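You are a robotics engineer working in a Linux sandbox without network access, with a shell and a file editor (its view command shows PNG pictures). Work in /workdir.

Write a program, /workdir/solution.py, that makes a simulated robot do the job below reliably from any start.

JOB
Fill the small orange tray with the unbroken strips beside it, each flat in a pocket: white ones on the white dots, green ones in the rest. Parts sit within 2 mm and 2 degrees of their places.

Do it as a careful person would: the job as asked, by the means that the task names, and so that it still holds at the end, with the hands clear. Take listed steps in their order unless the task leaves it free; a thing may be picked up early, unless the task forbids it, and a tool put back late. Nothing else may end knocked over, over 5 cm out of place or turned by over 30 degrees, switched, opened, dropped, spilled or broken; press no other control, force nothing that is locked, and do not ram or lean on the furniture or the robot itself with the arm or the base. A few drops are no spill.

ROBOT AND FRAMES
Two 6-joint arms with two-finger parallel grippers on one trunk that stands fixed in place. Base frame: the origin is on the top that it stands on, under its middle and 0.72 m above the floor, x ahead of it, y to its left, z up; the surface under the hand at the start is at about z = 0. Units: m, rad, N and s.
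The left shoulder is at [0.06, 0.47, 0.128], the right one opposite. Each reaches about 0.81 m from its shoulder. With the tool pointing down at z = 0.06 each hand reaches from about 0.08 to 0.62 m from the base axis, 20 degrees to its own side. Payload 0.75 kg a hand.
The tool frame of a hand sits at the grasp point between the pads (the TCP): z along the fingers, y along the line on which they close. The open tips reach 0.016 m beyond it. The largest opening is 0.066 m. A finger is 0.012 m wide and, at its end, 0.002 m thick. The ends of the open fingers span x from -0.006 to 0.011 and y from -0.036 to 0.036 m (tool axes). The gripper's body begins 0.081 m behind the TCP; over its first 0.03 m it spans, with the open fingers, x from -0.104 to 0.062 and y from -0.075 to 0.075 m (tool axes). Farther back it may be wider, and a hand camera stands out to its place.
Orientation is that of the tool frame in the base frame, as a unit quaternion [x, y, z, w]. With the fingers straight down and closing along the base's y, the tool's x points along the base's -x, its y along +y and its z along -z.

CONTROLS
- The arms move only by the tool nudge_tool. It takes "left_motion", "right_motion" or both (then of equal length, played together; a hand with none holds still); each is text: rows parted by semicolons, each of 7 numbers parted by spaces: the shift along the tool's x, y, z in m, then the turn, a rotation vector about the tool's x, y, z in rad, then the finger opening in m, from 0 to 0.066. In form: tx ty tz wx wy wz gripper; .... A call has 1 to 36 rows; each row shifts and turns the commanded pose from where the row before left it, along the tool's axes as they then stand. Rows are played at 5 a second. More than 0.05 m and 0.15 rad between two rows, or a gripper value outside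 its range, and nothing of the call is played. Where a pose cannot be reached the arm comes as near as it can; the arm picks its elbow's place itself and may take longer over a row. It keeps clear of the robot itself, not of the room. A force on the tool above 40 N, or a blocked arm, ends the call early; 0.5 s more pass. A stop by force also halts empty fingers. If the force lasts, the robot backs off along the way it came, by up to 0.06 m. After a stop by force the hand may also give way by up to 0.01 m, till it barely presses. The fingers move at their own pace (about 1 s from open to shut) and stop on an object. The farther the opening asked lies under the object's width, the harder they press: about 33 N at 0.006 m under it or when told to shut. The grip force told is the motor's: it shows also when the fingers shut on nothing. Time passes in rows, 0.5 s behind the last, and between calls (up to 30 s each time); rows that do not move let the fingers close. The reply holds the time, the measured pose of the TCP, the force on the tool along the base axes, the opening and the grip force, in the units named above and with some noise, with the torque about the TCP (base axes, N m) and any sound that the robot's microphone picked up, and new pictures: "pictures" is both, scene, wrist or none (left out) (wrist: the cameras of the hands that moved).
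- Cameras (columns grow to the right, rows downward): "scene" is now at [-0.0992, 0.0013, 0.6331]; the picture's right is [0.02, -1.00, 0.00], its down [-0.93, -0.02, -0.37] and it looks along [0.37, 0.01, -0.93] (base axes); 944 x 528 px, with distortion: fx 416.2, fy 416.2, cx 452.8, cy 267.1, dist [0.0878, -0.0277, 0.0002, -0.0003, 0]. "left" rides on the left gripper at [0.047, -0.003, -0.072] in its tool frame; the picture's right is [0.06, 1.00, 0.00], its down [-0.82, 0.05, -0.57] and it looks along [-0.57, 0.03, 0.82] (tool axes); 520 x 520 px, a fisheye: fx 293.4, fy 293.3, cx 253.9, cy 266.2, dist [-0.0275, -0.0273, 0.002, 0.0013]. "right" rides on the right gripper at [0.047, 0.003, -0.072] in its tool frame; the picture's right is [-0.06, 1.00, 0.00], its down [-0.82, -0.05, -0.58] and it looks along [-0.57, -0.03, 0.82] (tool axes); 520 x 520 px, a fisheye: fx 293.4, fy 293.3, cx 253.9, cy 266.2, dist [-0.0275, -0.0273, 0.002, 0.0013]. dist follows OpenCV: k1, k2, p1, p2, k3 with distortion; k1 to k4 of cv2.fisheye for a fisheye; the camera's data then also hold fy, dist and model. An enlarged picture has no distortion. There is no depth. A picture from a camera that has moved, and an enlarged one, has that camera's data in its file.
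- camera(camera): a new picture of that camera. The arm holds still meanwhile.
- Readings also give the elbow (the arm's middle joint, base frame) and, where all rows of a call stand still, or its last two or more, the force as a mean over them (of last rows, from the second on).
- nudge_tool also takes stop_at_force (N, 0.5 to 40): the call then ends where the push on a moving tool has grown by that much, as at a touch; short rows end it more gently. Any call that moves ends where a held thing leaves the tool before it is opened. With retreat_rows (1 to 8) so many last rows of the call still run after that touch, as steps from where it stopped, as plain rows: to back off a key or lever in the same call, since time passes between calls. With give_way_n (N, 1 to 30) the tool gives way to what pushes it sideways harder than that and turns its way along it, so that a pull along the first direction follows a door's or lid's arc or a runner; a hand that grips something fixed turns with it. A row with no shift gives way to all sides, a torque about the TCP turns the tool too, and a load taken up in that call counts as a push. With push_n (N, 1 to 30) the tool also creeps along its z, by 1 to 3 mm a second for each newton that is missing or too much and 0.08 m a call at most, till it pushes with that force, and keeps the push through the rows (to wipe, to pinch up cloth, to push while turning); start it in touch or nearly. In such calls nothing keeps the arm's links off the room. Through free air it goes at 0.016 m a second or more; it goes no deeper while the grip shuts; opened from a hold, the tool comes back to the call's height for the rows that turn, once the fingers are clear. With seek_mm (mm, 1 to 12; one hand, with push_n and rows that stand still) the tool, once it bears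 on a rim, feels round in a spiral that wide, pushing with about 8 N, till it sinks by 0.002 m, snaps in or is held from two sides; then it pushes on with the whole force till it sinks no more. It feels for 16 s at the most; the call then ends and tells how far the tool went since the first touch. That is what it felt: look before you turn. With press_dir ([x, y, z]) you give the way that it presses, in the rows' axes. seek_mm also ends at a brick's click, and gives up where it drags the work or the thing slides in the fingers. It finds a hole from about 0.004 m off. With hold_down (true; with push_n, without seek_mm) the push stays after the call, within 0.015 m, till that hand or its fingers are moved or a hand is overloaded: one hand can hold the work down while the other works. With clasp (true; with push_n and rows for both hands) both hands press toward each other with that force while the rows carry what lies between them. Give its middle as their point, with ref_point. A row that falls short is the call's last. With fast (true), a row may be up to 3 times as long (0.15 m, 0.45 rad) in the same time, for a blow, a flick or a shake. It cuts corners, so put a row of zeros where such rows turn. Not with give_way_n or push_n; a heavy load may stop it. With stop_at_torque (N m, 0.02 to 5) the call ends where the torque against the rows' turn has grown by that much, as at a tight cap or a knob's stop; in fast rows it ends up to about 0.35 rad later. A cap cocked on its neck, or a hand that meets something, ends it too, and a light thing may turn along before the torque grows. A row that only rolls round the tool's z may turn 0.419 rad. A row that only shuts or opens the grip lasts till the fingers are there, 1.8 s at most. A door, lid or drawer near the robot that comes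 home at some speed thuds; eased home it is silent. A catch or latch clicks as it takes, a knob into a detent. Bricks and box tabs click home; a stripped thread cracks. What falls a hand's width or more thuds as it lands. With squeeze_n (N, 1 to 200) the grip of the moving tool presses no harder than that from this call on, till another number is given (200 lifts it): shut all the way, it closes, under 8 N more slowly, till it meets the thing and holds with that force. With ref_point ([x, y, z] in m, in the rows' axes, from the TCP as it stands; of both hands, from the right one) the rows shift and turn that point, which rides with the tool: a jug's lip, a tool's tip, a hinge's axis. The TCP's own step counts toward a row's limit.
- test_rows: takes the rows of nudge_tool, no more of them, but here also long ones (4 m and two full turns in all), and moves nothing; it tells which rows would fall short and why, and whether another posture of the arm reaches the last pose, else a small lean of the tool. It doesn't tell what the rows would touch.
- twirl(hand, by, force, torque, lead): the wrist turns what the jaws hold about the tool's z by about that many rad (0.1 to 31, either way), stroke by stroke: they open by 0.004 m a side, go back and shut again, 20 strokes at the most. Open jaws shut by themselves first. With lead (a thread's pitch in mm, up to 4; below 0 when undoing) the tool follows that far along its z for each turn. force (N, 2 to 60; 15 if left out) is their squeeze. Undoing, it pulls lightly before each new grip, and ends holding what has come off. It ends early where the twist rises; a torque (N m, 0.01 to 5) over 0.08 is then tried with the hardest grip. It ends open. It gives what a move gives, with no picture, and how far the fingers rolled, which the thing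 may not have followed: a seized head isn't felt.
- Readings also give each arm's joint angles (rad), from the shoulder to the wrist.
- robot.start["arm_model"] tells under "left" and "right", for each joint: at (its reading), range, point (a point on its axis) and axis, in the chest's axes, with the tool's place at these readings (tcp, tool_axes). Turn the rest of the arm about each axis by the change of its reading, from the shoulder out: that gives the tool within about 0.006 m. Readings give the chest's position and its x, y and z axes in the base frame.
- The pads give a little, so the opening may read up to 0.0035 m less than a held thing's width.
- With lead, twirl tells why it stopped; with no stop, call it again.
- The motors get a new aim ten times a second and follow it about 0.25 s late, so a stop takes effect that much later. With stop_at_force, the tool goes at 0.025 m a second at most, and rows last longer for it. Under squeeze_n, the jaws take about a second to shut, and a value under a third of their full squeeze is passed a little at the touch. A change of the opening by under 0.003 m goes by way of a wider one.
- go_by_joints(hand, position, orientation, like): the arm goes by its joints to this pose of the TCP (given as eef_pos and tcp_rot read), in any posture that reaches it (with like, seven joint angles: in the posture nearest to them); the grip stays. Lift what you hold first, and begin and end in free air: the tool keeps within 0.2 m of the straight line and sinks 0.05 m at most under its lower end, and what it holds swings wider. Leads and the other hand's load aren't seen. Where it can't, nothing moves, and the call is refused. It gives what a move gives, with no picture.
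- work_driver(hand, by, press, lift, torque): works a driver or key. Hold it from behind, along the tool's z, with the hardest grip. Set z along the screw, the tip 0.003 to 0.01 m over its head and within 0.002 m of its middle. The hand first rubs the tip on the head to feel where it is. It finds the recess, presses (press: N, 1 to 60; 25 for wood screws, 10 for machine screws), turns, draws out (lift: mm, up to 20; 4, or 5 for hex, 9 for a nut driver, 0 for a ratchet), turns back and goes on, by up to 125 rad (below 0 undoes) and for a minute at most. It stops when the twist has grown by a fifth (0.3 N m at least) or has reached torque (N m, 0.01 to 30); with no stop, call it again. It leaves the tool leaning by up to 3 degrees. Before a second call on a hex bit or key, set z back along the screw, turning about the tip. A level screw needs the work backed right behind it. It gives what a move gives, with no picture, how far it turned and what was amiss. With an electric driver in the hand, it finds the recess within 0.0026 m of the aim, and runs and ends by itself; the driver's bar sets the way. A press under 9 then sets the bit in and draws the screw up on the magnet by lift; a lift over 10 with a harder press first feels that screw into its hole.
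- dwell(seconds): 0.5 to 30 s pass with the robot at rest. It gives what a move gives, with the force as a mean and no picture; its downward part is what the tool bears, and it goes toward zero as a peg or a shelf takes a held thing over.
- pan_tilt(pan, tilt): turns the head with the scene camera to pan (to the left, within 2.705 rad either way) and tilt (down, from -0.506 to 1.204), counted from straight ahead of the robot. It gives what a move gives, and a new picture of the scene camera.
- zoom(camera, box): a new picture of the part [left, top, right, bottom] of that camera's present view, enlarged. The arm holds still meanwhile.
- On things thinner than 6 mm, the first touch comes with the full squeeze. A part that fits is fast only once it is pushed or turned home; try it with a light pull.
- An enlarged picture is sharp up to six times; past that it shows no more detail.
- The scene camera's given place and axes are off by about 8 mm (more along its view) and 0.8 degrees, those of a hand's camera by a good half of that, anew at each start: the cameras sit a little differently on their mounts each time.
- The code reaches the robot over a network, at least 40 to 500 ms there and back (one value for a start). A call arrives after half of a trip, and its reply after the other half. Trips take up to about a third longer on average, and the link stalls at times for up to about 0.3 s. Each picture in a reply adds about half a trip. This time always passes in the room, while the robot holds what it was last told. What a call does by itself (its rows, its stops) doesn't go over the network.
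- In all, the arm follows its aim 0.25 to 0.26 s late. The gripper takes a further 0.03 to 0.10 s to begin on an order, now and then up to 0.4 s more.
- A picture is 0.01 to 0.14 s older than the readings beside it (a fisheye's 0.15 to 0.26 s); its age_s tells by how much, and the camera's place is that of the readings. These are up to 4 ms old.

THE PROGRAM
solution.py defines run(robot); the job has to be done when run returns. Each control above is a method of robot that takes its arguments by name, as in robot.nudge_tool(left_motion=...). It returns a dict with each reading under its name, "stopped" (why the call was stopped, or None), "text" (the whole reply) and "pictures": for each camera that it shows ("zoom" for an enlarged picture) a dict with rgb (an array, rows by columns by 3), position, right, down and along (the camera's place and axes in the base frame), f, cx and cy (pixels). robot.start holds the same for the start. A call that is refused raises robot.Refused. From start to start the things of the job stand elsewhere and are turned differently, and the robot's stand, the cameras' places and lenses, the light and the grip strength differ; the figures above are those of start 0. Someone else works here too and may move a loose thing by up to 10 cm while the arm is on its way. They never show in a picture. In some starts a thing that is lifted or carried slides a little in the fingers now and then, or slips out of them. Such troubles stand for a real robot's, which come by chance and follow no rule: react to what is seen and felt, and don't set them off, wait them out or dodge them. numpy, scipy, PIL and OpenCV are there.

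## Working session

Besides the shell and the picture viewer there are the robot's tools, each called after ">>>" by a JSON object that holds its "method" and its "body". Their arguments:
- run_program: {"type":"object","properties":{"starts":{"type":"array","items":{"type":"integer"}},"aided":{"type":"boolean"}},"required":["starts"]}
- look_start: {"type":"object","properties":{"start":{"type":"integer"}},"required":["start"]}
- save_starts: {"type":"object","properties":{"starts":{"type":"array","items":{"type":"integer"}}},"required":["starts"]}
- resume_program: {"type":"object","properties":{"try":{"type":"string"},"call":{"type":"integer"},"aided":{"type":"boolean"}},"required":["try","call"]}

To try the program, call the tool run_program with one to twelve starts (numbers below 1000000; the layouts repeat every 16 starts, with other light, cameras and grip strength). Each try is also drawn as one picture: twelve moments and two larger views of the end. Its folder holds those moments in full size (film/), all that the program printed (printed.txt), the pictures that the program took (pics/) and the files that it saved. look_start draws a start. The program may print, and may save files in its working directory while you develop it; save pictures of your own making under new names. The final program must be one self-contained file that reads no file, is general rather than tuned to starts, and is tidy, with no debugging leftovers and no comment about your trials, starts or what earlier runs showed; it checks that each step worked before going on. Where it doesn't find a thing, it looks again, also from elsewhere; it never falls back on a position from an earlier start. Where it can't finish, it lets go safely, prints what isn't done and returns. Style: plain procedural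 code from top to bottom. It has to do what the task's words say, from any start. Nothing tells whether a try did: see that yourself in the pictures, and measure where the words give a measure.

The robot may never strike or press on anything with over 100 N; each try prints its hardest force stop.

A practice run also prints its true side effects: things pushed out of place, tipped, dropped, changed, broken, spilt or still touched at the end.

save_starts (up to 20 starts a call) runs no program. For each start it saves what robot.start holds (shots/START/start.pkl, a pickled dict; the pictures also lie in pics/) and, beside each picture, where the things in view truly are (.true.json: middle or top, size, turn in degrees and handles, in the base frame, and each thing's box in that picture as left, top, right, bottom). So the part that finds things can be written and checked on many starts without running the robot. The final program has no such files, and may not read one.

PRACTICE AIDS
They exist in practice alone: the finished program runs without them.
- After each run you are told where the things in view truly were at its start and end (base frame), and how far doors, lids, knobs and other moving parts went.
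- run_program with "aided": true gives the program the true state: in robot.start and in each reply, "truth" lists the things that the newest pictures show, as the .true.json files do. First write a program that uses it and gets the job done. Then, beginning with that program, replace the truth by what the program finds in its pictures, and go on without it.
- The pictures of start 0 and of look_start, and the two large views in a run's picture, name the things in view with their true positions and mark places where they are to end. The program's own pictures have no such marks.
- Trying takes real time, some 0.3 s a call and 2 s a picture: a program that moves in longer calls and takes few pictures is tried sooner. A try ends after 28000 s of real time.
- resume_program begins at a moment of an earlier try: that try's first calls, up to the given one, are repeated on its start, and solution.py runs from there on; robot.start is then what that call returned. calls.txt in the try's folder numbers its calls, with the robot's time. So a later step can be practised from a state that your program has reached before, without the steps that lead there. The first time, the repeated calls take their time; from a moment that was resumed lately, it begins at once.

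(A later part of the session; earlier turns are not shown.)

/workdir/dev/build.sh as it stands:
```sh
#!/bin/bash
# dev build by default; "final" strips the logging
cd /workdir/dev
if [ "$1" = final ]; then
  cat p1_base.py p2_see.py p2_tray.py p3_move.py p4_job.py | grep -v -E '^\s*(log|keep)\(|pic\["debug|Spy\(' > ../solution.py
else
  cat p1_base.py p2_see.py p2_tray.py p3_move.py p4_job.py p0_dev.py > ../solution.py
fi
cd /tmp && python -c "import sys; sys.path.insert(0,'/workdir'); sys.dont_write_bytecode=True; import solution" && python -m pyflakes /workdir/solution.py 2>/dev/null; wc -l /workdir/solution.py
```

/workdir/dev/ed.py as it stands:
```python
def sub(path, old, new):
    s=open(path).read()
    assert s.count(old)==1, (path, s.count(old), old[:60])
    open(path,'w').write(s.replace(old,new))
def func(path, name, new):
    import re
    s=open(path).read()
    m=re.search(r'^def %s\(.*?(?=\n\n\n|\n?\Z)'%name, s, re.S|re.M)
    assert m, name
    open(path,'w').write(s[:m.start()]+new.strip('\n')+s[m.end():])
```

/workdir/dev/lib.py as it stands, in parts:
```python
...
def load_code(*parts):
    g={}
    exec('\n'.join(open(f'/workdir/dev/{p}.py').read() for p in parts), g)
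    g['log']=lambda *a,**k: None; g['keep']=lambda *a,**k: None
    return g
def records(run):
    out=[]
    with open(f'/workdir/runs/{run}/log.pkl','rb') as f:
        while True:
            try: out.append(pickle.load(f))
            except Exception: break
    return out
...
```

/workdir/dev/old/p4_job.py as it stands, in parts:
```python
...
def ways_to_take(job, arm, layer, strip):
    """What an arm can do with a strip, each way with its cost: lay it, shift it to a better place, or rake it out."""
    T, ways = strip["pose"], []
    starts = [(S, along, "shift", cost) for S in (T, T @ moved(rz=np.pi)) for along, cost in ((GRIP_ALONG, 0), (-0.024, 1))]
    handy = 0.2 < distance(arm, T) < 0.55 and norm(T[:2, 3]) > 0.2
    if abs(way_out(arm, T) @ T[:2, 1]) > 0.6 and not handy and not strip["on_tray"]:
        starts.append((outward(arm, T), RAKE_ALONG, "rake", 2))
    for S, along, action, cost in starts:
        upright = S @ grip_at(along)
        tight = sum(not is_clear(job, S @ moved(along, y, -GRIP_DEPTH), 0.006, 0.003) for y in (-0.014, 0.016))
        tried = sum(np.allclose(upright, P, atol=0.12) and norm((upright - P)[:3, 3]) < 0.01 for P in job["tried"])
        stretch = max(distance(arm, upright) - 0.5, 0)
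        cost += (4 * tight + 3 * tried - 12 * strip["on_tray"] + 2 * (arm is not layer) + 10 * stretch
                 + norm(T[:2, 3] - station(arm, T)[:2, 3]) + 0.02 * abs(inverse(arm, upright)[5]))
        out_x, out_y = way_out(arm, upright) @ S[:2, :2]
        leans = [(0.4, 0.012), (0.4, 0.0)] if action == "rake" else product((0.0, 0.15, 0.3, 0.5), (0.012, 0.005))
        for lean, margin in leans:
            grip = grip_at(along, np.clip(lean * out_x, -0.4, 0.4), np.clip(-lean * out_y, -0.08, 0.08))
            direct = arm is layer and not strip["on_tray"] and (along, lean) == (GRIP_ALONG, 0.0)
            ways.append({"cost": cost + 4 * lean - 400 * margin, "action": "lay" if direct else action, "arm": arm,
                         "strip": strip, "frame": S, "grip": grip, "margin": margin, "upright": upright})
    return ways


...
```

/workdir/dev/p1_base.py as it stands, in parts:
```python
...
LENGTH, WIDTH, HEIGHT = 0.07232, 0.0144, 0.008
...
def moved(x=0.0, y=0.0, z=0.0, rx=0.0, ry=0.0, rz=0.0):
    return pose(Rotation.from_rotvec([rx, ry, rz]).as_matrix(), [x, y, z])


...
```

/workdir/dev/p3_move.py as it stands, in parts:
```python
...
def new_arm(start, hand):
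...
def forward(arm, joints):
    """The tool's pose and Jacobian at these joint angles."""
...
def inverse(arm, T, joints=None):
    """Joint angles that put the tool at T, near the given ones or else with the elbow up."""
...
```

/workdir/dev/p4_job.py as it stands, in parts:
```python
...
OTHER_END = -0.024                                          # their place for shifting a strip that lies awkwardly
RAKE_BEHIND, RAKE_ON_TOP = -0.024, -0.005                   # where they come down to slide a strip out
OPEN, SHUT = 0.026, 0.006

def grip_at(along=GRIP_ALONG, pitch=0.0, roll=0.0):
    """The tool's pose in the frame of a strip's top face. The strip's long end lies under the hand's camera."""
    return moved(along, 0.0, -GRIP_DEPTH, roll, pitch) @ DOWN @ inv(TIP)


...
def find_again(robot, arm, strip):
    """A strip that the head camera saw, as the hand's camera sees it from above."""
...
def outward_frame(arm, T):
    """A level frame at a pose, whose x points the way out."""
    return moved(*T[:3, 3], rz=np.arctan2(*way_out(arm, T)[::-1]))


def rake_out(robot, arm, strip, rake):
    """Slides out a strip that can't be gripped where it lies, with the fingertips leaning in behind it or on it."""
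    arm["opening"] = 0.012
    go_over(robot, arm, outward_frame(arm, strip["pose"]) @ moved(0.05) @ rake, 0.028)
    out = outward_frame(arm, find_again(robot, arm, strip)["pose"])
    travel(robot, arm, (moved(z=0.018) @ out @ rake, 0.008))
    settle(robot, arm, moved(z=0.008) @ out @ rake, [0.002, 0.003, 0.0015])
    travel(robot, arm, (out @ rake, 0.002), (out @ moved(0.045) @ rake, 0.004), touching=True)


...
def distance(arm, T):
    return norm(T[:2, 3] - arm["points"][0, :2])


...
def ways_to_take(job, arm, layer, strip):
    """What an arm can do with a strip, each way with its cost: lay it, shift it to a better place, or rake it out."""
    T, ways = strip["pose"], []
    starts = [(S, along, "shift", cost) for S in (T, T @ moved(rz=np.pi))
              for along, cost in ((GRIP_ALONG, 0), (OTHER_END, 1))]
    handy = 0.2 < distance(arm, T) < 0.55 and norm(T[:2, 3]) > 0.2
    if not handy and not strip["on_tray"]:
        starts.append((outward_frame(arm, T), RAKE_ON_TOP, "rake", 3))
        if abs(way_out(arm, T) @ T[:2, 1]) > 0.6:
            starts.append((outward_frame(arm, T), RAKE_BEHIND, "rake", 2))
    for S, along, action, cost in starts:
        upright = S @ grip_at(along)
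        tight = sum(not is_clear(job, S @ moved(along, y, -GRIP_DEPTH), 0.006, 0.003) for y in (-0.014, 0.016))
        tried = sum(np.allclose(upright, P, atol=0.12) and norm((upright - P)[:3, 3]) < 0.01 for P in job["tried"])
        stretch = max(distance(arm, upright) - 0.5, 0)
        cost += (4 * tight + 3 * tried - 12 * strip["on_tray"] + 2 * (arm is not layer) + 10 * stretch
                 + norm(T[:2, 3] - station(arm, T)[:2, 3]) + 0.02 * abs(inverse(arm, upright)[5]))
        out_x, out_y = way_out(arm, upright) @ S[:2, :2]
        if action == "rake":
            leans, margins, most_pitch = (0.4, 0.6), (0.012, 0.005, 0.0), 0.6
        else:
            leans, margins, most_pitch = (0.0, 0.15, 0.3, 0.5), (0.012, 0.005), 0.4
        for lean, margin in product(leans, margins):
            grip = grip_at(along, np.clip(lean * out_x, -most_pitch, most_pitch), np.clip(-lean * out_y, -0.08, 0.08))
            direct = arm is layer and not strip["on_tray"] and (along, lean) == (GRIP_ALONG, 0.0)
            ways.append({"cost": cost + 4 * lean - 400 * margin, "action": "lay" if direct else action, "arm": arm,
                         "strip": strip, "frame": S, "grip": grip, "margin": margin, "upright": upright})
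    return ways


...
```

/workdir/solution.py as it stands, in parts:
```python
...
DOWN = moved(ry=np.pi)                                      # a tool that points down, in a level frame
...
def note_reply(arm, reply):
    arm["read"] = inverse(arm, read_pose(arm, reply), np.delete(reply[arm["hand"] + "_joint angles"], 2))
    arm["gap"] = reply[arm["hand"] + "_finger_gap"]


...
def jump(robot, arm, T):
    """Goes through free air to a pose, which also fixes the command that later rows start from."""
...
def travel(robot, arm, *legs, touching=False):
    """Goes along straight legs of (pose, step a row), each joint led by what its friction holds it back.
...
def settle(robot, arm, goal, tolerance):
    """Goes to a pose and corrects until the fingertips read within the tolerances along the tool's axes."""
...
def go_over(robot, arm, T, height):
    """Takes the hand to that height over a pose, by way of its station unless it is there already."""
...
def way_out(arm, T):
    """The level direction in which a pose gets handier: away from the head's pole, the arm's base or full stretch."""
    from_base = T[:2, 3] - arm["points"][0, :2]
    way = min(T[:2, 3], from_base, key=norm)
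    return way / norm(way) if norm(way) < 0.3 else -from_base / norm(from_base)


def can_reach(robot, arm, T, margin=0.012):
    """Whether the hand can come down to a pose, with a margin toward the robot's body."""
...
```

>>> {"method": "run_program", "body": {"starts": [46,44], "aided": true}}

```text
start 46: the program ran to its end; ended at 79 s after 29 calls; force stops 0; side effects: none; picture: runs/030_start46/film.png
truly, at the start (base frame, m): marble strip middle [0.121, 0.182, 0.004], turned -77.0 degrees; marble strip middle [0.277, 0.203, 0.004], turned -101.0 degrees; marble strip middle [0.331, -0.022, 0.004], turned -3.0 degrees; marble strip middle [0.342, -0.127, 0.004], turned -36.0 degrees; marble strip middle [0.219, -0.22, 0.004], turned -3.0 degrees; marble strip middle [0.16, -0.295, 0.004], turned -23.0 degrees; marble strip middle [0.007, -0.139, 0.004], turned -10.0 degrees; marble strip middle [-0.021, 0.123, 0.004], turned -87.0 degrees; marble strip middle [-0.029, 0.277, 0.004], turned -85.0 degrees; marble strip middle [0.008, 0.211, 0.004], turned -91.0 degrees; marble strip middle [0.217, 0.201, 0.004], turned -104.0 degrees; marble strip middle [0.129, -0.238, 0.004], turned 5.0 degrees; marble strip middle [0.059, -0.32, 0.004], turned -1.0 degrees; marble strip middle [0.015, -0.2, 0.004], turned 17.0 degrees; marble strip middle [0.262, 0.329, 0.004], turned -90.0 degrees; small pattern tray middle [0.165, 0.005, 0.004], turned -89.0 degrees
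truly, at the end (base frame, m): marble strip middle [0.121, 0.182, 0.004], turned -77.0 degrees; marble strip middle [0.277, 0.203, 0.004], turned -101.0 degrees; marble strip middle [0.331, -0.022, 0.004], turned -3.0 degrees; marble strip middle [0.342, -0.127, 0.004], turned -36.0 degrees; marble strip middle [0.219, -0.22, 0.004], turned -3.0 degrees; marble strip middle [0.16, -0.295, 0.004], turned -23.0 degrees; marble strip middle [0.007, -0.139, 0.004], turned -10.0 degrees; marble strip middle [-0.021, 0.123, 0.004], turned -87.0 degrees; marble strip middle [-0.029, 0.277, 0.004], turned -85.0 degrees; marble strip middle [0.008, 0.211, 0.004], turned -91.0 degrees; marble strip middle [0.217, 0.201, 0.004], turned -104.0 degrees; marble strip middle [0.129, -0.238, 0.004], turned 5.0 degrees; marble strip middle [0.06, -0.281, 0.004], turned -1.0 degrees; marble strip middle [0.015, -0.2, 0.004], turned 17.0 degrees; marble strip middle [0.262, 0.329, 0.004], turned -90.0 degrees; laid stone strip middle [0.424, 0.442, 0.008], turned 48.0 degrees
1 [np.float64(0.152), np.float64(0.206), np.float64(0.21)]
1 [np.float64(0.19), np.float64(0.206), np.float64(0.21)]

start 44: the program ran to its end; ended at 72 s after 33 calls; force stops 1, the hardest at 48 N; side effects: none; picture: runs/030_start44/film.png
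truly, at the start (base frame, m): marble strip middle [0.109, 0.205, 0.004], turned -88.0 degrees; marble strip middle [0.253, 0.189, 0.004], turned -112.0 degrees; marble strip middle [0.353, -0.051, 0.004], turned 6.0 degrees; marble strip middle [0.216, -0.158, 0.004], turned 11.0 degrees; marble strip middle [0.127, -0.253, 0.004], turned 6.0 degrees; marble strip middle [0.213, -0.301, 0.004], turned -6.0 degrees; marble strip middle [0.036, -0.141, 0.004], turned -2.0 degrees; marble strip middle [0.142, 0.173, 0.004], turned -90.0 degrees; marble strip middle [0.092, 0.347, 0.004], turned -84.0 degrees; marble strip middle [0.062, 0.187, 0.004], turned -87.0 degrees; marble strip middle [0.18, 0.184, 0.004], turned -85.0 degrees; marble strip middle [0.193, -0.21, 0.004], turned 0.0 degrees; marble strip middle [0.01, -0.254, 0.004], turned 3.0 degrees; marble strip middle [0.093, -0.184, 0.004], turned -5.0 degrees; marble strip middle [0.199, 0.274, 0.004], turned -108.0 degrees; small pattern tray middle [0.165, 0.005, 0.004], turned -89.0 degrees
truly, at the end (base frame, m): marble strip middle [0.109, 0.205, 0.004], turned -88.0 degrees; marble strip middle [0.253, 0.189, 0.004], turned -112.0 degrees; marble strip middle [0.353, -0.051, 0.004], turned 6.0 degrees; marble strip middle [0.216, -0.158, 0.004], turned 11.0 degrees; marble strip middle [0.127, -0.253, 0.004], turned 6.0 degrees; marble strip middle [0.213, -0.301, 0.004], turned -6.0 degrees; marble strip middle [0.036, -0.141, 0.004], turned -2.0 degrees; marble strip middle [0.142, 0.173, 0.004], turned -90.0 degrees; marble strip middle [0.093, 0.347, 0.004], turned -84.0 degrees; marble strip middle [0.062, 0.187, 0.004], turned -87.0 degrees; marble strip middle [0.18, 0.184, 0.004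], turned -85.0 degrees; marble strip middle [0.193, -0.21, 0.004], turned 0.0 degrees; marble strip middle [0.01, -0.254, 0.004], turned 3.0 degrees; marble strip middle [0.093, -0.184, 0.004], turned -5.0 degrees; marble strip middle [0.199, 0.274, 0.004], turned -108.0 degrees; laid stone strip middle [0.424, 0.442, 0.008], turned 48.0 degrees
1 [np.float64(0.125), np.float64(0.222), np.float64(0.223)]
a move ended early
1 [np.float64(0.125), np.float64(0.222), np.float64(0.223)]
```

```bash
cd /workdir/dev; grep -E "pick|settle|REPLY|TROUBLE|near|offset" ../runs/030_start44/out.txt | cut -c1-400 | head; sed -n '24,31p' ../runs/030_start44/calls.txt | cut -c1-200; ls ../runs/030_start44/film; python - <<'E'
from lib import *
np.set_printoptions(precision=3)
for t,n,d in records('030_start44'):
    if t=='travel' and n>20: print(n,d['way'][-1],d['read'])
E
```

```text
[9 18s] offset [  0.6 -12.7  19.4  33.1  24.4 -64.3]
[11 21s] offset [ -1.1 -13.6  23.9  34.3  19.3 -66.3]
[16 36s] offset [ 30.6 -29.4  43.5  29.2 -56.8  48.7]
[18 39s] offset [ 28.5 -30.9  48.7  31.3 -59.7  50.2]
[21 39s] pick left white [   77.9   346.6     8.  -1427.1] cost 7.61 rake [ -5.    0.   -3.3  -0.  400.    0. ] 0.005
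[24 54s]   near [(array([   2. ,   -4. , 3089.2]), 0.0144, 0.66)]
[26 58s]    settle [ 0.7 -0.3  1. ]
[27 60s]   REPLY nudge_tool stopped in row 6 (left hand): the force on the tool passed its limit at 48 N (the readings are from after the stop); the commanded pose is now the measured one ['stopped in row 6 (left hand): the force on the tool passed its limit at 48 N (the readings are from after the stop); the commanded pose is now the mea']
[27 60s] TROUBLE a move ended early
24 53.5 s nudge_tool
25 56.6 s nudge_tool
26 58.2 s nudge_tool
27 59.9 s nudge_tool
28 61.7 s nudge_tool
29 62.5 s go_by_joints
30 69.8 s nudge_tool
31 70.8 s pan_tilt
00_0s.png
01_5s.png
02_15s.png
03_20s.png
04_27s.png
05_32s.png
06_46s.png
07_53s.png
08_58s.png
09_70s.png
10_71s.png
11_72s.png
22 [ 0.013 -0.357  2.005 -0.031  1.536 -0.009] [ 0.015 -0.344  1.997 -0.034  1.54  -0.006]
23 [ 1.428 -0.071  2.368 -0.034  1.215  0.065] [ 1.429 -0.069  2.366 -0.038  1.212  0.071]
25 [ 1.382 -0.195  2.564 -0.035  1.143  0.065] [ 1.385 -0.193  2.564 -0.035  1.139  0.069]
26 [ 1.382 -0.159  2.578 -0.035  1.094  0.065] [ 1.383 -0.16   2.582 -0.034  1.091  0.065]
28 [ 1.384 -0.261  2.524 -0.038  1.261  0.066] [ 1.384 -0.266  2.528 -0.036  1.255  0.064]
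30 [ 0.042 -0.374  2.03  -0.034  1.457  0.107] [ 0.029 -0.379  2.037 -0.03   1.451  0.098]
```

```bash
cd /workdir/dev; python - <<'E'
from lib import *
import re
g=load_code('p1_base','p2_see','p2_tray','p3_move','p4_job'); globals().update(g)
st=pickle.load(open('/workdir/shots/12/start.pkl','rb')); arm=new_arm(st,'right')
out={}
for f in sorted(glob.glob('/workdir/runs/0[12]*/out.txt')):
    if int(f.split('/')[-2][:3])<18: continue
    hand=None; off=None; tray=None
    for l in open(f):
        m=re.search(r'survey \[([^\]]*)\]',l)
        if m and tray is None: tray=np.array(m.group(1).split(),float)/1e3
        m=re.search(r'pick (left|right)',l)
        if m: hand=m.group(1)
        m=re.search(r'offset \[(.*)\]',l)
        if m and hand=='right': off=np.array(m.group(1).split(),float)/1e3
    if off is None or len(off)!=6: continue
    T=moved(0.059+tray[0]-0.165,-0.32+tray[1]-0.005,HEIGHT)
    G=outward_frame(arm,T)@grip_at(-0.024,0.6)
    R=forward(arm,inverse(arm,G)-off)[0]
    out[int(f.split('start')[1].split('/')[0])]=(round(distance(arm,G)*1e3),round(distance(arm,R)*1e3))
print(sorted(out.items(),key=lambda kv:kv[1][1]))
E
```

```text
[(46, (140, 125)), (27, (141, 129)), (30, (132, 131)), (25, (133, 132)), (41, (134, 132)), (43, (138, 132)), (19, (140, 133)), (38, (141, 133)), (36, (143, 134)), (37, (147, 134)), (23, (136, 135)), (45, (136, 135)), (20, (140, 136)), (39, (138, 136)), (29, (140, 137)), (22, (138, 138)), (18, (132, 139)), (17, (137, 140)), (28, (135, 140)), (44, (137, 140)), (24, (141, 141)), (47, (139, 141)), (31, (139, 142)), (21, (133, 142)), (26, (130, 142)), (40, (134, 146)), (42, (131, 146))]
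```

```bash
cd /workdir/dev; python - <<'E'
from ed import *
sub('p4_job.py','''    if not handy and not strip["on_tray"]:
        starts.append((outward_frame(arm, T), RAKE_ON_TOP, "rake", 3))
        if abs(way_out(arm, T) @ T[:2, 1]) > 0.6:
            starts.append((outward_frame(arm, T), RAKE_BEHIND, "rake", 2))
''','''    if abs(way_out(arm, T) @ T[:2, 1]) > 0.6 and not handy and not strip["on_tray"]:
        starts.append((outward_frame(arm, T), RAKE_BEHIND, "rake", 2))
''')
sub('p4_job.py','''RAKE_BEHIND, RAKE_ON_TOP = -0.024, -0.005                   # where they come down to slide a strip out
''','''RAKE_BEHIND = -0.024                                        # where they come down to push a strip sideways
''')
func('p4_job.py','rake_out','''def rake_out(robot, arm, strip, rake):
    """Pushes a strip that can't be gripped where it lies, with the fingertips leaning in behind it."""
    arm["opening"] = 0.012
    go_over(robot, arm, outward_frame(arm, strip["pose"]) @ moved(0.05) @ rake, 0.028)
    out = outward_frame(arm, find_again(robot, arm, strip)["pose"])
    travel(robot, arm, (moved(z=0.015) @ out @ rake, 0.008))
    settle(robot, arm, out @ rake, [0.002, 0.003, 0.0015])
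    travel(robot, arm, (out @ moved(0.045) @ rake, 0.004), touching=True)
''')
E
./build.sh final; cp ../solution.py old/final_031.py; ./build.sh; cat > chk.py <<'E'
import sys,glob,re,numpy as np
for f in sorted(glob.glob(f'/workdir/runs/{sys.argv[1]}_*/out.txt')):
    L=open(f).read()
    print(f.split('/')[-2],'again',L.count('AGAIN'),'shift',L.count('put down'),'rake',L.count(' rake '),'reply',L.count('REPLY'),'sloped',L.count('SLOPED'),re.findall(r'TROUBLE (.*)',L))
E
python chk.py 027; ls ../runs/027_start36; ls ../runs/027_start36/film
```

```text
1111 /workdir/solution.py
1169 /workdir/solution.py
027_start36 again 0 shift 3 rake 0 reply 0 sloped 0 ['something holds the hand back']
027_start37 again 2 shift 3 rake 0 reply 0 sloped 1 []
027_start38 again 0 shift 3 rake 0 reply 0 sloped 0 []
027_start39 again 0 shift 1 rake 0 reply 0 sloped 1 []
027_start40 again 1 shift 1 rake 0 reply 0 sloped 1 ["the strip doesn't lie flat in its pocket"]
027_start41 again 0 shift 2 rake 0 reply 0 sloped 4 []
027_start42 again 3 shift 3 rake 0 reply 0 sloped 3 []
027_start43 again 2 shift 1 rake 0 reply 0 sloped 0 ["the strip isn't where it was"]
027_start44 again 0 shift 1 rake 0 reply 0 sloped 1 []
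027_start45 again 0 shift 2 rake 0 reply 0 sloped 1 []
027_start46 again 0 shift 2 rake 0 reply 0 sloped 1 ['no green strip is within reach', 'no green strip is within reach', 'no green strip is within reach', 'no green strip is within reach', 'no green strip is within reach', 'no green strip is within reach', 'no green strip is within reach']
027_start47 again 4 shift 2 rake 0 reply 0 sloped 2 ["the strip isn't where it was"]
calls.txt
film
film.png
log.pkl
out.txt
pics
printed.txt
solution.py
00_0s.png
01_34s.png
02_83s.png
03_123s.png
04_180s.png
05_271s.png
06_375s.png
07_573s.png
08_675s.png
09_772s.png
10_916s.png
11_984s.png
```

>>> {"method": "run_program", "body": {"starts": [46,48,49,50,51,62,58,60]}}

```text
start 46: the program ran to its end; ended at 1248 s after 724 calls; force stops 0; side effects: none; picture: runs/031_start46/film.png
truly, at the start (base frame, m): marble strip middle [0.121, 0.182, 0.004], turned -77.0 degrees; marble strip middle [0.277, 0.203, 0.004], turned -101.0 degrees; marble strip middle [0.331, -0.022, 0.004], turned -3.0 degrees; marble strip middle [0.342, -0.127, 0.004], turned -36.0 degrees; marble strip middle [0.219, -0.22, 0.004], turned -3.0 degrees; marble strip middle [0.16, -0.295, 0.004], turned -23.0 degrees; marble strip middle [0.007, -0.139, 0.004], turned -10.0 degrees; marble strip middle [-0.021, 0.123, 0.004], turned -87.0 degrees; marble strip middle [-0.029, 0.277, 0.004], turned -85.0 degrees; marble strip middle [0.008, 0.211, 0.004], turned -91.0 degrees; marble strip middle [0.217, 0.201, 0.004], turned -104.0 degrees; marble strip middle [0.129, -0.238, 0.004], turned 5.0 degrees; marble strip middle [0.059, -0.32, 0.004], turned -1.0 degrees; marble strip middle [0.015, -0.2, 0.004], turned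 17.0 degrees; marble strip middle [0.262, 0.329, 0.004], turned -90.0 degrees; small pattern tray middle [0.165, 0.005, 0.004], turned -89.0 degrees
truly, at the end (base frame, m): marble strip middle [0.221, 0.019, 0.01], turned 48.0 degrees; marble strip middle [0.198, 0.019, 0.01], turned 47.0 degrees; marble strip middle [0.164, -0.036, 0.01], turned 137.0 degrees; marble strip middle [0.141, -0.037, 0.01], turned -42.0 degrees; marble strip middle [0.174, 0.018, 0.01], turned 48.0 degrees; marble strip middle [0.117, -0.037, 0.01], turned -43.0 degrees; marble strip middle [0.137, 0.069, 0.01], turned 137.0 degrees; marble strip middle [0.208, 0.072, 0.01], turned -43.0 degrees; marble strip middle [0.184, 0.071, 0.01], turned 137.0 degrees; marble strip middle [0.212, -0.034, 0.01], turned -43.0 degrees; marble strip middle [0.127, 0.015, 0.01], turned 47.0 degrees; marble strip middle [0.15, 0.017, 0.01], turned 48.0 degrees; marble strip middle [0.059, -0.32, 0.004], turned -1.0 degrees; marble strip middle [0.188, -0.035, 0.01], turned -43.0 degrees; marble strip middle [0.16, 0.07, 0.01], turned 137.0 degrees; laid stone strip middle [0.424, 0.442, 0.008], turned 48.0 degrees
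Looking again: no green strip is within reach
Looking again: no green strip is within reach
Looking again: no green strip is within reach
Looking again: no green strip is within reach
Looking again: no green strip is within reach
Looking again: no green strip is within reach
Looking again: no green strip is within reach
Not done: 1 pockets are still empty.

start 48: the program ran to its end; ended at 1007 s after 441 calls; force stops 0; side effects: none; picture: runs/031_start48/film.png
truly, at the start (base frame, m): marble strip middle [0.242, 0.216, 0.004], turned -101.0 degrees; marble strip middle [0.172, 0.204, 0.004], turned -95.0 degrees; marble strip middle [0.254, -0.153, 0.004], turned -19.0 degrees; marble strip middle [0.372, -0.123, 0.004], turned 28.0 degrees; marble strip middle [0.136, -0.276, 0.004], turned 37.0 degrees; marble strip middle [0.242, -0.273, 0.004], turned 25.0 degrees; marble strip middle [0.038, -0.145, 0.004], turned 5.0 degrees; marble strip middle [0.016, 0.099, 0.004], turned -94.0 degrees; marble strip middle [0.058, 0.271, 0.004], turned -90.0 degrees; marble strip middle [0.127, 0.183, 0.004], turned -103.0 degrees; marble strip middle [0.231, 0.317, 0.004], turned -68.0 degrees; marble strip middle [0.159, -0.207, 0.004], turned 16.0 degrees; marble strip middle [0.034, -0.274, 0.004], turned -34.0 degrees; marble strip middle [0.038, -0.203, 0.004], turned -11.0 degrees; marble strip middle [0.296, 0.182, 0.004], turned -77.0 degrees; laid stone strip middle [0.435, 0.232, 0.008], turned 48.0 degrees
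truly, at the end (base frame, m): marble strip middle [0.127, 0.013, 0.01], turned 47.0 degrees; marble strip middle [0.198, 0.015, 0.01], turned 47.0 degrees; marble strip middle [0.174, 0.015, 0.01], turned 47.0 degrees; marble strip middle [0.137, 0.066, 0.01], turned -44.0 degrees; marble strip middle [0.164, -0.038, 0.01], turned -43.0 degrees; marble strip middle [0.116, -0.04, 0.01], turned -44.0 degrees; marble strip middle [0.187, -0.038, 0.01], turned -43.0 degrees; marble strip middle [0.113, 0.066, 0.01], turned 137.0 degrees; marble strip middle [0.184, 0.068, 0.01], turned 136.0 degrees; marble strip middle [0.221, 0.016, 0.01], turned 47.0 degrees; marble strip middle [0.16, 0.067, 0.01], turned 136.0 degrees; marble strip middle [0.15, 0.014, 0.01], turned 47.0 degrees; marble strip middle [0.211, -0.038, 0.01], turned 137.0 degrees; marble strip middle [0.14, -0.04, 0.01], turned 137.0 degrees; marble strip middle [0.208, 0.068, 0.01], turned 136.0 degrees; laid stone strip middle [0.424, 0.442, 0.008], turned 48.0 degrees
All pockets are filled.

start 49: the program ran to its end; ended at 797 s after 356 calls; force stops 0; side effects: none; picture: runs/031_start49/film.png
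truly, at the start (base frame, m): marble strip middle [0.134, 0.182, 0.004], turned -92.0 degrees; marble strip middle [0.222, 0.185, 0.004], turned -75.0 degrees; marble strip middle [0.352, -0.02, 0.004], turned 25.0 degrees; marble strip middle [0.229, -0.145, 0.004], turned -18.0 degrees; marble strip middle [0.155, -0.29, 0.004], turned 0.0 degrees; marble strip middle [0.245, -0.202, 0.004], turned 5.0 degrees; marble strip middle [0.019, -0.132, 0.004], turned 2.0 degrees; marble strip middle [-0.036, 0.142, 0.004], turned -92.0 degrees; marble strip middle [0.066, 0.24, 0.004], turned -82.0 degrees; marble strip middle [0.017, 0.231, 0.004], turned -76.0 degrees; marble strip middle [0.105, 0.341, 0.004], turned -101.0 degrees; marble strip middle [0.112, -0.239, 0.004], turned -11.0 degrees; marble strip middle [0.039, -0.297, 0.004], turned 11.0 degrees; marble strip middle [-0.001, -0.217, 0.004], turned -2.0 degrees; marble strip middle [0.262, 0.27, 0.004], turned -89.0 degrees; small pattern tray middle [0.165, 0.005, 0.004], turned -89.0 degrees
truly, at the end (base frame, m): marble strip middle [0.128, 0.025, 0.01], turned 49.0 degrees; marble strip middle [0.184, 0.082, 0.01], turned 138.0 degrees; marble strip middle [0.214, -0.022, 0.01], turned 139.0 degrees; marble strip middle [0.151, 0.027, 0.01], turned 49.0 degrees; marble strip middle [0.12, -0.028, 0.01], turned -41.0 degrees; marble strip middle [0.175, 0.029, 0.01], turned 49.0 degrees; marble strip middle [0.143, -0.027, 0.01], turned 139.0 degrees; marble strip middle [0.113, 0.077, 0.01], turned -41.0 degrees; marble strip middle [0.136, 0.079, 0.01], turned 139.0 degrees; marble strip middle [0.16, 0.08, 0.01], turned -42.0 degrees; marble strip middle [0.207, 0.083, 0.01], turned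 138.0 degrees; marble strip middle [0.199, 0.03, 0.01], turned 49.0 degrees; marble strip middle [0.167, -0.025, 0.01], turned -41.0 degrees; marble strip middle [0.191, -0.023, 0.01], turned 139.0 degrees; marble strip middle [0.222, 0.031, 0.01], turned 48.0 degrees; laid stone strip middle [0.424, 0.442, 0.008], turned 48.0 degrees
All pockets are filled.

start 50: the program ran to its end; ended at 1020 s after 456 calls; force stops 0; side effects: none; picture: runs/031_start50/film.png
truly, at the start (base frame, m): marble strip middle [0.135, 0.213, 0.004], turned -105.0 degrees; marble strip middle [0.189, 0.182, 0.004], turned -109.0 degrees; marble strip middle [0.259, -0.134, 0.004], turned 12.0 degrees; marble strip middle [0.233, -0.202, 0.004], turned -10.0 degrees; marble strip middle [0.123, -0.249, 0.004], turned 29.0 degrees; marble strip middle [0.22, -0.281, 0.004], turned 1.0 degrees; marble strip middle [0.036, -0.148, 0.004], turned 17.0 degrees; marble strip middle [0.057, 0.168, 0.004], turned -83.0 degrees; marble strip middle [0.081, 0.343, 0.004], turned -97.0 degrees; marble strip middle [0.013, 0.164, 0.004], turned -79.0 degrees; marble strip middle [0.237, 0.306, 0.004], turned -101.0 degrees; marble strip middle [0.132, -0.181, 0.004], turned 1.0 degrees; marble strip middle [0.007, -0.269, 0.004], turned -8.0 degrees; marble strip middle [0.028, -0.214, 0.004], turned 9.0 degrees; marble strip middle [0.296, 0.176, 0.004], turned -84.0 degrees; small pattern tray middle [0.165, 0.005, 0.004], turned -89.0 degrees
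truly, at the end (base frame, m): marble strip middle [0.126, 0.021, 0.01], turned 48.0 degrees; marble strip middle [0.197, 0.025, 0.01], turned 47.0 degrees; marble strip middle [0.173, 0.024, 0.01], turned -132.0 degrees; marble strip middle [0.149, 0.023, 0.01], turned 48.0 degrees; marble strip middle [0.164, -0.03, 0.01], turned -42.0 degrees; marble strip middle [0.116, -0.032, 0.01], turned -42.0 degrees; marble strip middle [0.187, -0.029, 0.01], turned -42.0 degrees; marble strip middle [0.159, 0.076, 0.01], turned 138.0 degrees; marble strip middle [0.183, 0.077, 0.01], turned -42.0 degrees; marble strip middle [0.111, 0.073, 0.01], turned 138.0 degrees; marble strip middle [0.206, 0.078, 0.01], turned 137.0 degrees; marble strip middle [0.14, -0.03, 0.01], turned -42.0 degrees; marble strip middle [0.211, -0.028, 0.01], turned 138.0 degrees; marble strip middle [0.135, 0.074, 0.01], turned 138.0 degrees; marble strip middle [0.22, 0.025, 0.01], turned 48.0 degrees; laid stone strip middle [0.424, 0.442, 0.008], turned 48.0 degrees
Looking again: the strip doesn't lie flat in its pocket
All pockets are filled.

start 51: the program ran to its end; ended at 965 s after 463 calls; force stops 0; side effects: none; picture: runs/031_start51/film.png
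truly, at the start (base frame, m): marble strip middle [0.12, 0.186, 0.004], turned -81.0 degrees; marble strip middle [0.259, 0.177, 0.004], turned -84.0 degrees; marble strip middle [0.266, -0.154, 0.004], turned 21.0 degrees; marble strip middle [0.243, -0.211, 0.004], turned -13.0 degrees; marble strip middle [0.148, -0.267, 0.004], turned 7.0 degrees; marble strip middle [0.365, -0.128, 0.004], turned 28.0 degrees; marble strip middle [0.03, -0.155, 0.004], turned -11.0 degrees; marble strip middle [0.056, 0.189, 0.004], turned -104.0 degrees; marble strip middle [0.069, 0.327, 0.004], turned -102.0 degrees; marble strip middle [0.007, 0.196, 0.004], turned -108.0 degrees; marble strip middle [0.118, 0.325, 0.004], turned -109.0 degrees; marble strip middle [0.116, -0.213, 0.004], turned 6.0 degrees; marble strip middle [0.015, -0.261, 0.004], turned 1.0 degrees; marble strip middle [0.017, -0.22, 0.004], turned 11.0 degrees; marble strip middle [0.191, 0.333, 0.004], turned -77.0 degrees; small pattern tray middle [0.165, 0.005, 0.004], turned -89.0 degrees
truly, at the end (base frame, m): marble strip middle [0.126, 0.013, 0.01], turned 47.0 degrees; marble strip middle [0.196, 0.015, 0.01], turned -133.0 degrees; marble strip middle [0.173, 0.015, 0.01], turned 46.0 degrees; marble strip middle [0.149, 0.014, 0.01], turned 47.0 degrees; marble strip middle [0.115, -0.04, 0.01], turned -43.0 degrees; marble strip middle [0.162, -0.038, 0.01], turned -43.0 degrees; marble strip middle [0.186, -0.038, 0.01], turned 137.0 degrees; marble strip middle [0.22, 0.016, 0.01], turned 46.0 degrees; marble strip middle [0.183, 0.068, 0.01], turned 136.0 degrees; marble strip middle [0.112, 0.066, 0.01], turned 137.0 degrees; marble strip middle [0.159, 0.067, 0.01], turned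 136.0 degrees; marble strip middle [0.138, -0.04, 0.01], turned -43.0 degrees; marble strip middle [0.21, -0.038, 0.01], turned 137.0 degrees; marble strip middle [0.135, 0.067, 0.01], turned 136.0 degrees; marble strip middle [0.207, 0.069, 0.01], turned 137.0 degrees; laid stone strip middle [0.424, 0.442, 0.008], turned 48.0 degrees
Looking again: the strip doesn't lie flat in its pocket
All pockets are filled.

start 62: the program ran to its end; ended at 917 s after 482 calls; force stops 0; side effects: none; picture: runs/031_start62/film.png
truly, at the start (base frame, m): marble strip middle [0.121, 0.182, 0.004], turned -77.0 degrees; marble strip middle [0.277, 0.203, 0.004], turned -101.0 degrees; marble strip middle [0.331, -0.022, 0.004], turned -3.0 degrees; marble strip middle [0.342, -0.127, 0.004], turned -36.0 degrees; marble strip middle [0.219, -0.22, 0.004], turned -3.0 degrees; marble strip middle [0.16, -0.295, 0.004], turned -23.0 degrees; marble strip middle [0.007, -0.139, 0.004], turned -10.0 degrees; marble strip middle [-0.021, 0.123, 0.004], turned -87.0 degrees; marble strip middle [-0.029, 0.277, 0.004], turned -85.0 degrees; marble strip middle [0.008, 0.211, 0.004], turned -91.0 degrees; marble strip middle [0.217, 0.201, 0.004], turned -104.0 degrees; marble strip middle [0.129, -0.238, 0.004], turned 5.0 degrees; marble strip middle [0.059, -0.32, 0.004], turned -1.0 degrees; marble strip middle [0.015, -0.2, 0.004], turned 17.0 degrees; marble strip middle [0.262, 0.329, 0.004], turned -90.0 degrees; laid stone strip middle [0.435, 0.232, 0.008], turned 48.0 degrees
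truly, at the end (base frame, m): marble strip middle [0.223, 0.017, 0.01], turned 47.0 degrees; marble strip middle [0.185, 0.067, 0.01], turned 137.0 degrees; marble strip middle [0.165, -0.039, 0.01], turned 137.0 degrees; marble strip middle [0.199, 0.016, 0.01], turned 47.0 degrees; marble strip middle [0.175, 0.015, 0.01], turned 48.0 degrees; marble strip middle [0.118, -0.041, 0.01], turned -43.0 degrees; marble strip middle [0.189, -0.038, 0.01], turned 137.0 degrees; marble strip middle [0.209, 0.069, 0.01], turned -43.0 degrees; marble strip middle [0.137, 0.066, 0.01], turned 137.0 degrees; marble strip middle [0.213, -0.037, 0.01], turned -43.0 degrees; marble strip middle [0.128, 0.012, 0.01], turned 47.0 degrees; marble strip middle [0.151, 0.014, 0.01], turned 48.0 degrees; marble strip middle [0.114, 0.064, 0.01], turned 138.0 degrees; marble strip middle [0.142, -0.04, 0.01], turned -43.0 degrees; marble strip middle [0.161, 0.067, 0.01], turned -43.0 degrees; laid stone strip middle [0.424, 0.442, 0.008], turned 48.0 degrees
All pockets are filled.

start 58: the program ran to its end; ended at 978 s after 496 calls; force stops 0; side effects: none; picture: runs/031_start58/film.png
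truly, at the start (base frame, m): marble strip middle [0.118, 0.196, 0.004], turned -73.0 degrees; marble strip middle [0.288, 0.184, 0.004], turned -62.0 degrees; marble strip middle [0.361, -0.043, 0.004], turned -6.0 degrees; marble strip middle [0.308, -0.139, 0.004], turned -25.0 degrees; marble strip middle [0.143, -0.28, 0.004], turned 9.0 degrees; marble strip middle [0.203, -0.154, 0.004], turned -24.0 degrees; marble strip middle [0.028, -0.145, 0.004], turned -13.0 degrees; marble strip middle [0.167, 0.165, 0.004], turned -89.0 degrees; marble strip middle [0.054, 0.231, 0.004], turned -90.0 degrees; marble strip middle [0.014, 0.161, 0.004], turned -85.0 degrees; marble strip middle [0.231, 0.324, 0.004], turned -93.0 degrees; marble strip middle [0.17, -0.221, 0.004], turned -14.0 degrees; marble strip middle [0.134, -0.331, 0.004], turned -23.0 degrees; marble strip middle [0.042, -0.239, 0.004], turned 34.0 degrees; marble strip middle [0.201, 0.22, 0.004], turned -88.0 degrees; small pattern tray middle [0.165, 0.005, 0.004], turned -89.0 degrees
truly, at the end (base frame, m): marble strip middle [0.114, 0.067, 0.01], turned -44.0 degrees; marble strip middle [0.185, 0.068, 0.01], turned 136.0 degrees; marble strip middle [0.163, -0.038, 0.01], turned 136.0 degrees; marble strip middle [0.139, -0.038, 0.01], turned 136.0 degrees; marble strip middle [0.116, -0.039, 0.01], turned -44.0 degrees; marble strip middle [0.174, 0.016, 0.01], turned 46.0 degrees; marble strip middle [0.137, 0.068, 0.01], turned -45.0 degrees; marble strip middle [0.222, 0.016, 0.01], turned 46.0 degrees; marble strip middle [0.198, 0.016, 0.01], turned 46.0 degrees; marble strip middle [0.162, 0.068, 0.01], turned -45.0 degrees; marble strip middle [0.209, 0.069, 0.01], turned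 135.0 degrees; marble strip middle [0.15, 0.015, 0.01], turned 46.0 degrees; marble strip middle [0.21, -0.037, 0.01], turned 136.0 degrees; marble strip middle [0.187, -0.037, 0.01], turned -44.0 degrees; marble strip middle [0.127, 0.015, 0.01], turned 46.0 degrees; laid stone strip middle [0.424, 0.442, 0.008], turned 48.0 degrees
All pockets are filled.

start 60: the program ran to its end; ended at 939 s after 435 calls; force stops 0; side effects: none; picture: runs/031_start60/film.png
truly, at the start (base frame, m): marble strip middle [0.109, 0.205, 0.004], turned -88.0 degrees; marble strip middle [0.253, 0.189, 0.004], turned -112.0 degrees; marble strip middle [0.353, -0.051, 0.004], turned 6.0 degrees; marble strip middle [0.216, -0.158, 0.004], turned 11.0 degrees; marble strip middle [0.127, -0.253, 0.004], turned 6.0 degrees; marble strip middle [0.213, -0.301, 0.004], turned -6.0 degrees; marble strip middle [0.036, -0.141, 0.004], turned -2.0 degrees; marble strip middle [0.142, 0.173, 0.004], turned -90.0 degrees; marble strip middle [0.092, 0.347, 0.004], turned -84.0 degrees; marble strip middle [0.062, 0.187, 0.004], turned -87.0 degrees; marble strip middle [0.18, 0.184, 0.004], turned -85.0 degrees; marble strip middle [0.193, -0.21, 0.004], turned 0.0 degrees; marble strip middle [0.01, -0.254, 0.004], turned 3.0 degrees; marble strip middle [0.093, -0.184, 0.004], turned -5.0 degrees; marble strip middle [0.199, 0.274, 0.004], turned -108.0 degrees; small pattern tray middle [0.165, 0.005, 0.004], turned -89.0 degrees
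truly, at the end (base frame, m): marble strip middle [0.212, 0.065, 0.01], turned 134.0 degrees; marble strip middle [0.2, 0.014, 0.01], turned -135.0 degrees; marble strip middle [0.211, -0.041, 0.01], turned 135.0 degrees; marble strip middle [0.141, -0.039, 0.01], turned -45.0 degrees; marble strip middle [0.176, 0.014, 0.01], turned 45.0 degrees; marble strip middle [0.117, -0.04, 0.01], turned -46.0 degrees; marble strip middle [0.141, 0.065, 0.01], turned -45.0 degrees; marble strip middle [0.223, 0.013, 0.01], turned 45.0 degrees; marble strip middle [0.188, 0.065, 0.01], turned 134.0 degrees; marble strip middle [0.117, 0.066, 0.01], turned 135.0 degrees; marble strip middle [0.129, 0.013, 0.01], turned 45.0 degrees; marble strip middle [0.152, 0.014, 0.01], turned 45.0 degrees; marble strip middle [0.164, -0.04, 0.01], turned 135.0 degrees; marble strip middle [0.188, -0.04, 0.01], turned -45.0 degrees; marble strip middle [0.164, 0.065, 0.01], turned -46.0 degrees; laid stone strip middle [0.424, 0.442, 0.008], turned 48.0 degrees
All pockets are filled.
```

```bash
cd /workdir/dev; python chk.py 031 | cut -c1-200; grep -E "offset|TROUBLE|14 laid" ../runs/031_start46/out.txt | cut -c1-200 | head -9; grep -E "offset|survey" ../runs/029_start46/out.txt | cut -c1-100 | head -5; grep -E "pick right green \[ +[56].* -3[12]" ../runs/031_start62/out.txt; python - <<'E'
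from lib import *
np.set_printoptions(precision=4)
R=[d for t,n,d in records('031_start46') if t=='survey']
print(R[-1]['loose'])
E
```

```text
031_start46 again 3 shift 3 rake 0 reply 0 sloped 1 ['no green strip is within reach', 'no green strip is within reach', 'no green strip is within reach', 'no green strip is within reach', 'no green s
031_start48 again 3 shift 2 rake 0 reply 0 sloped 1 []
031_start49 again 0 shift 0 rake 0 reply 0 sloped 3 []
031_start50 again 2 shift 3 rake 0 reply 0 sloped 0 ["the strip doesn't lie flat in its pocket"]
031_start51 again 3 shift 2 rake 0 reply 0 sloped 1 ["the strip doesn't lie flat in its pocket"]
031_start58 again 3 shift 3 rake 0 reply 0 sloped 1 []
031_start60 again 3 shift 2 rake 0 reply 0 sloped 0 []
031_start62 again 1 shift 3 rake 0 reply 0 sloped 0 []
[10 24s] offset [ 11.2  -5.5   2.5 -43.6  -2.7 -37.7]
[12 27s] offset [ 13.2  -3.9   1.8 -44.5  -2.1 -38.2]
[37 91s] offset [ 40.9  28.6 -46.2 -79.5 -16.8 -15.4]
[39 94s] offset [ 41.9  27.5 -45.4 -79.3 -13.9 -14.1]
[476 1067s] TROUBLE no green strip is within reach
[481 1099s] survey [168.9  20.1  54.1] 14 laid gwgwggwgwggwgwg [('g', 66.0, -320.0, 1.0)]
[519 1099s] TROUBLE no green strip is within reach
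[522 1123s] survey [168.9  20.1  54.1] 14 laid gwgwggwgwggwgwg [('g', 64.0, -320.0, 1.0)]
[560 1123s] TROUBLE no green strip is within reach
[5 6s] survey [168.1   8.   29.4] 0 laid gwgwggwgwggwgwg [('w', 348.0, -122.0, 1.0), ('w', 278.0, 21
[9 23s] offset [ 11.4  -5.3   2.1 -43.8  -2.  -37.2]
[11 26s] offset [ 10.8  -4.1   2.4 -41.3  -3.6 -42.5]
[16 44s] offset [ 39.1  20.5 -33.4 -77.8 -21.  -15.7]
[18 47s] offset [ 39.6  19.1 -31.3 -77.7 -21.  -16.9]
[435 795s] pick right green [  57.6 -322.8    8.     0. ] cost 5.64 shift [ 29.    0.   -3.3 -80.   29.5   0. ] 0.005
[{'colour': 'green', 'width': 0.0144, 'pose': array([[ 1.    ,  0.    ,  0.    ,  0.0662],
       [ 0.    ,  1.    ,  0.    , -0.32  ],
       [ 0.    ,  0.    ,  1.    ,  0.008 ],
       [ 0.    ,  0.    ,  0.    ,  1.    ]]), 'score': np.float32(1.0), 'on_tray': np.False_}]
```

```bash
cd /workdir/dev; grep near ../runs/029_start46/out.txt; python - <<'E'
from lib import *
g=load_code('p1_base','p2_see','p2_tray','p3_move','p4_job'); globals().update(g)
st=pickle.load(open('/workdir/shots/12/start.pkl','rb')); arm=new_arm(st,'right')
np.set_printoptions(precision=3)
for t,n,d in records('029_start46'):
    if t=='travel' and 20<n<26: print(n,d['read'],distance(arm,forward(arm,d['read'])[0]))
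for off in ([41.9,27.5,-45.4,-79.3,-13.9,-14.1],[41.7, 24.7, -39.4, -79.5, -19.2, -13.6],[39.6,19.1,-31.3,-77.7,-21.,-16.9]):
    G=outward_frame(arm,moved(0.066,-0.32,HEIGHT))@grip_at(-0.024,0.6)
    print(distance(arm,forward(arm,inverse(arm,G)-np.array(off)/1e3)[0]))
E
cat > p9_probe.py <<'E'

def run(robot):
    arm = new_arm(robot.start, "right")
    note_reply(arm, robot.start)
    jump(robot, arm, moved(0.30, -0.46, 0.2) @ DOWN)
    arm["offset"] = np.array([41.9,27.5,-45.4,-79.3,-13.9,-14.1]) / 1e3
    class R:
        def test_rows(s, **kw):
            s.t = robot.test_rows(**kw); return s.t
    r = R()
    for opening in (0.026, 0.012):
      arm["opening"] = opening
      for lean in (0.4, 0.6, 0.7):
        line = ''; why = ''
        for dy in np.arange(-2, 5) * 0.003:
            T = moved(0.066, -0.320 + dy, HEIGHT, rz=0.0)
            ok = can_reach(r, arm, outward_frame(arm, T) @ grip_at(RAKE_BEHIND, lean), 0.0)
            line += '+' if ok else '-'
            if dy == 0: why = r.t["text"][:200]
        print(opening, lean, line, why)
E
./build.sh; cat p9_base.py p9_probe.py >> ../solution.py
```

```text
[22 55s]   near [(array([0., 2., 0.]), 0.0144, 1.0)]
[33 92s]   near [(array([ 4., -2.,  0.]), 0.0144, 1.0)]
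21 [1.509 0.087 2.283 0.077 1.411 0.022] 0.1764202554908159
23 [ 1.504 -0.028  2.468  0.075  1.328  0.015] 0.12889111242448995
24 [1.507 0.013 2.479 0.079 1.285 0.017] 0.1276433355941456
25 [1.507 0.146 2.318 0.077 1.314 0.017] 0.17299946955989814
0.12117484800445795
0.12246050517838157
0.12477725038043017
1169 /workdir/solution.py
```

>>> {"method": "resume_program", "body": {"try": "027_start46", "call": 3, "aided": true}}

```text
start 46: the program ran to its end; ended at 26 s after 43 calls; force stops 0; side effects: none; picture: runs/032_start46/film.png
truly, at the start (base frame, m): marble strip middle [0.121, 0.182, 0.004], turned -77.0 degrees; marble strip middle [0.277, 0.203, 0.004], turned -101.0 degrees; marble strip middle [0.331, -0.022, 0.004], turned -3.0 degrees; marble strip middle [0.342, -0.127, 0.004], turned -36.0 degrees; marble strip middle [0.219, -0.22, 0.004], turned -3.0 degrees; marble strip middle [0.16, -0.295, 0.004], turned -23.0 degrees; marble strip middle [0.007, -0.139, 0.004], turned -10.0 degrees; marble strip middle [-0.021, 0.123, 0.004], turned -87.0 degrees; marble strip middle [-0.029, 0.277, 0.004], turned -85.0 degrees; marble strip middle [0.008, 0.211, 0.004], turned -91.0 degrees; marble strip middle [0.217, 0.201, 0.004], turned -104.0 degrees; marble strip middle [0.129, -0.238, 0.004], turned 5.0 degrees; marble strip middle [0.059, -0.32, 0.004], turned -1.0 degrees; marble strip middle [0.015, -0.2, 0.004], turned 17.0 degrees; marble strip middle [0.262, 0.329, 0.004], turned -90.0 degrees; small pattern tray middle [0.165, 0.005, 0.004], turned -89.0 degrees
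truly, at the end (base frame, m): marble strip middle [0.121, 0.182, 0.004], turned -77.0 degrees; marble strip middle [0.277, 0.203, 0.004], turned -101.0 degrees; marble strip middle [0.331, -0.022, 0.004], turned -3.0 degrees; marble strip middle [0.342, -0.127, 0.004], turned -36.0 degrees; marble strip middle [0.219, -0.22, 0.004], turned -3.0 degrees; marble strip middle [0.16, -0.295, 0.004], turned -23.0 degrees; marble strip middle [0.007, -0.139, 0.004], turned -10.0 degrees; marble strip middle [-0.021, 0.123, 0.004], turned -87.0 degrees; marble strip middle [-0.029, 0.277, 0.004], turned -85.0 degrees; marble strip middle [0.008, 0.211, 0.004], turned -91.0 degrees; marble strip middle [0.217, 0.201, 0.004], turned -104.0 degrees; marble strip middle [0.129, -0.238, 0.004], turned 5.0 degrees; marble strip middle [0.059, -0.32, 0.004], turned -1.0 degrees; marble strip middle [0.015, -0.2, 0.004], turned 17.0 degrees; marble strip middle [0.262, 0.329, 0.004], turned -90.0 degrees; laid stone strip middle [0.424, 0.442, 0.008], turned 48.0 degrees
0.026 0.4 --+++++ every row is in reach
0.026 0.6 --+++++ every row is in reach
0.026 0.7 --+++++ every row is in reach
0.012 0.4 --+++++ every row is in reach
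0.012 0.6 --+++++ every row is in reach
0.012 0.7 --+++++ every row is in reach
```

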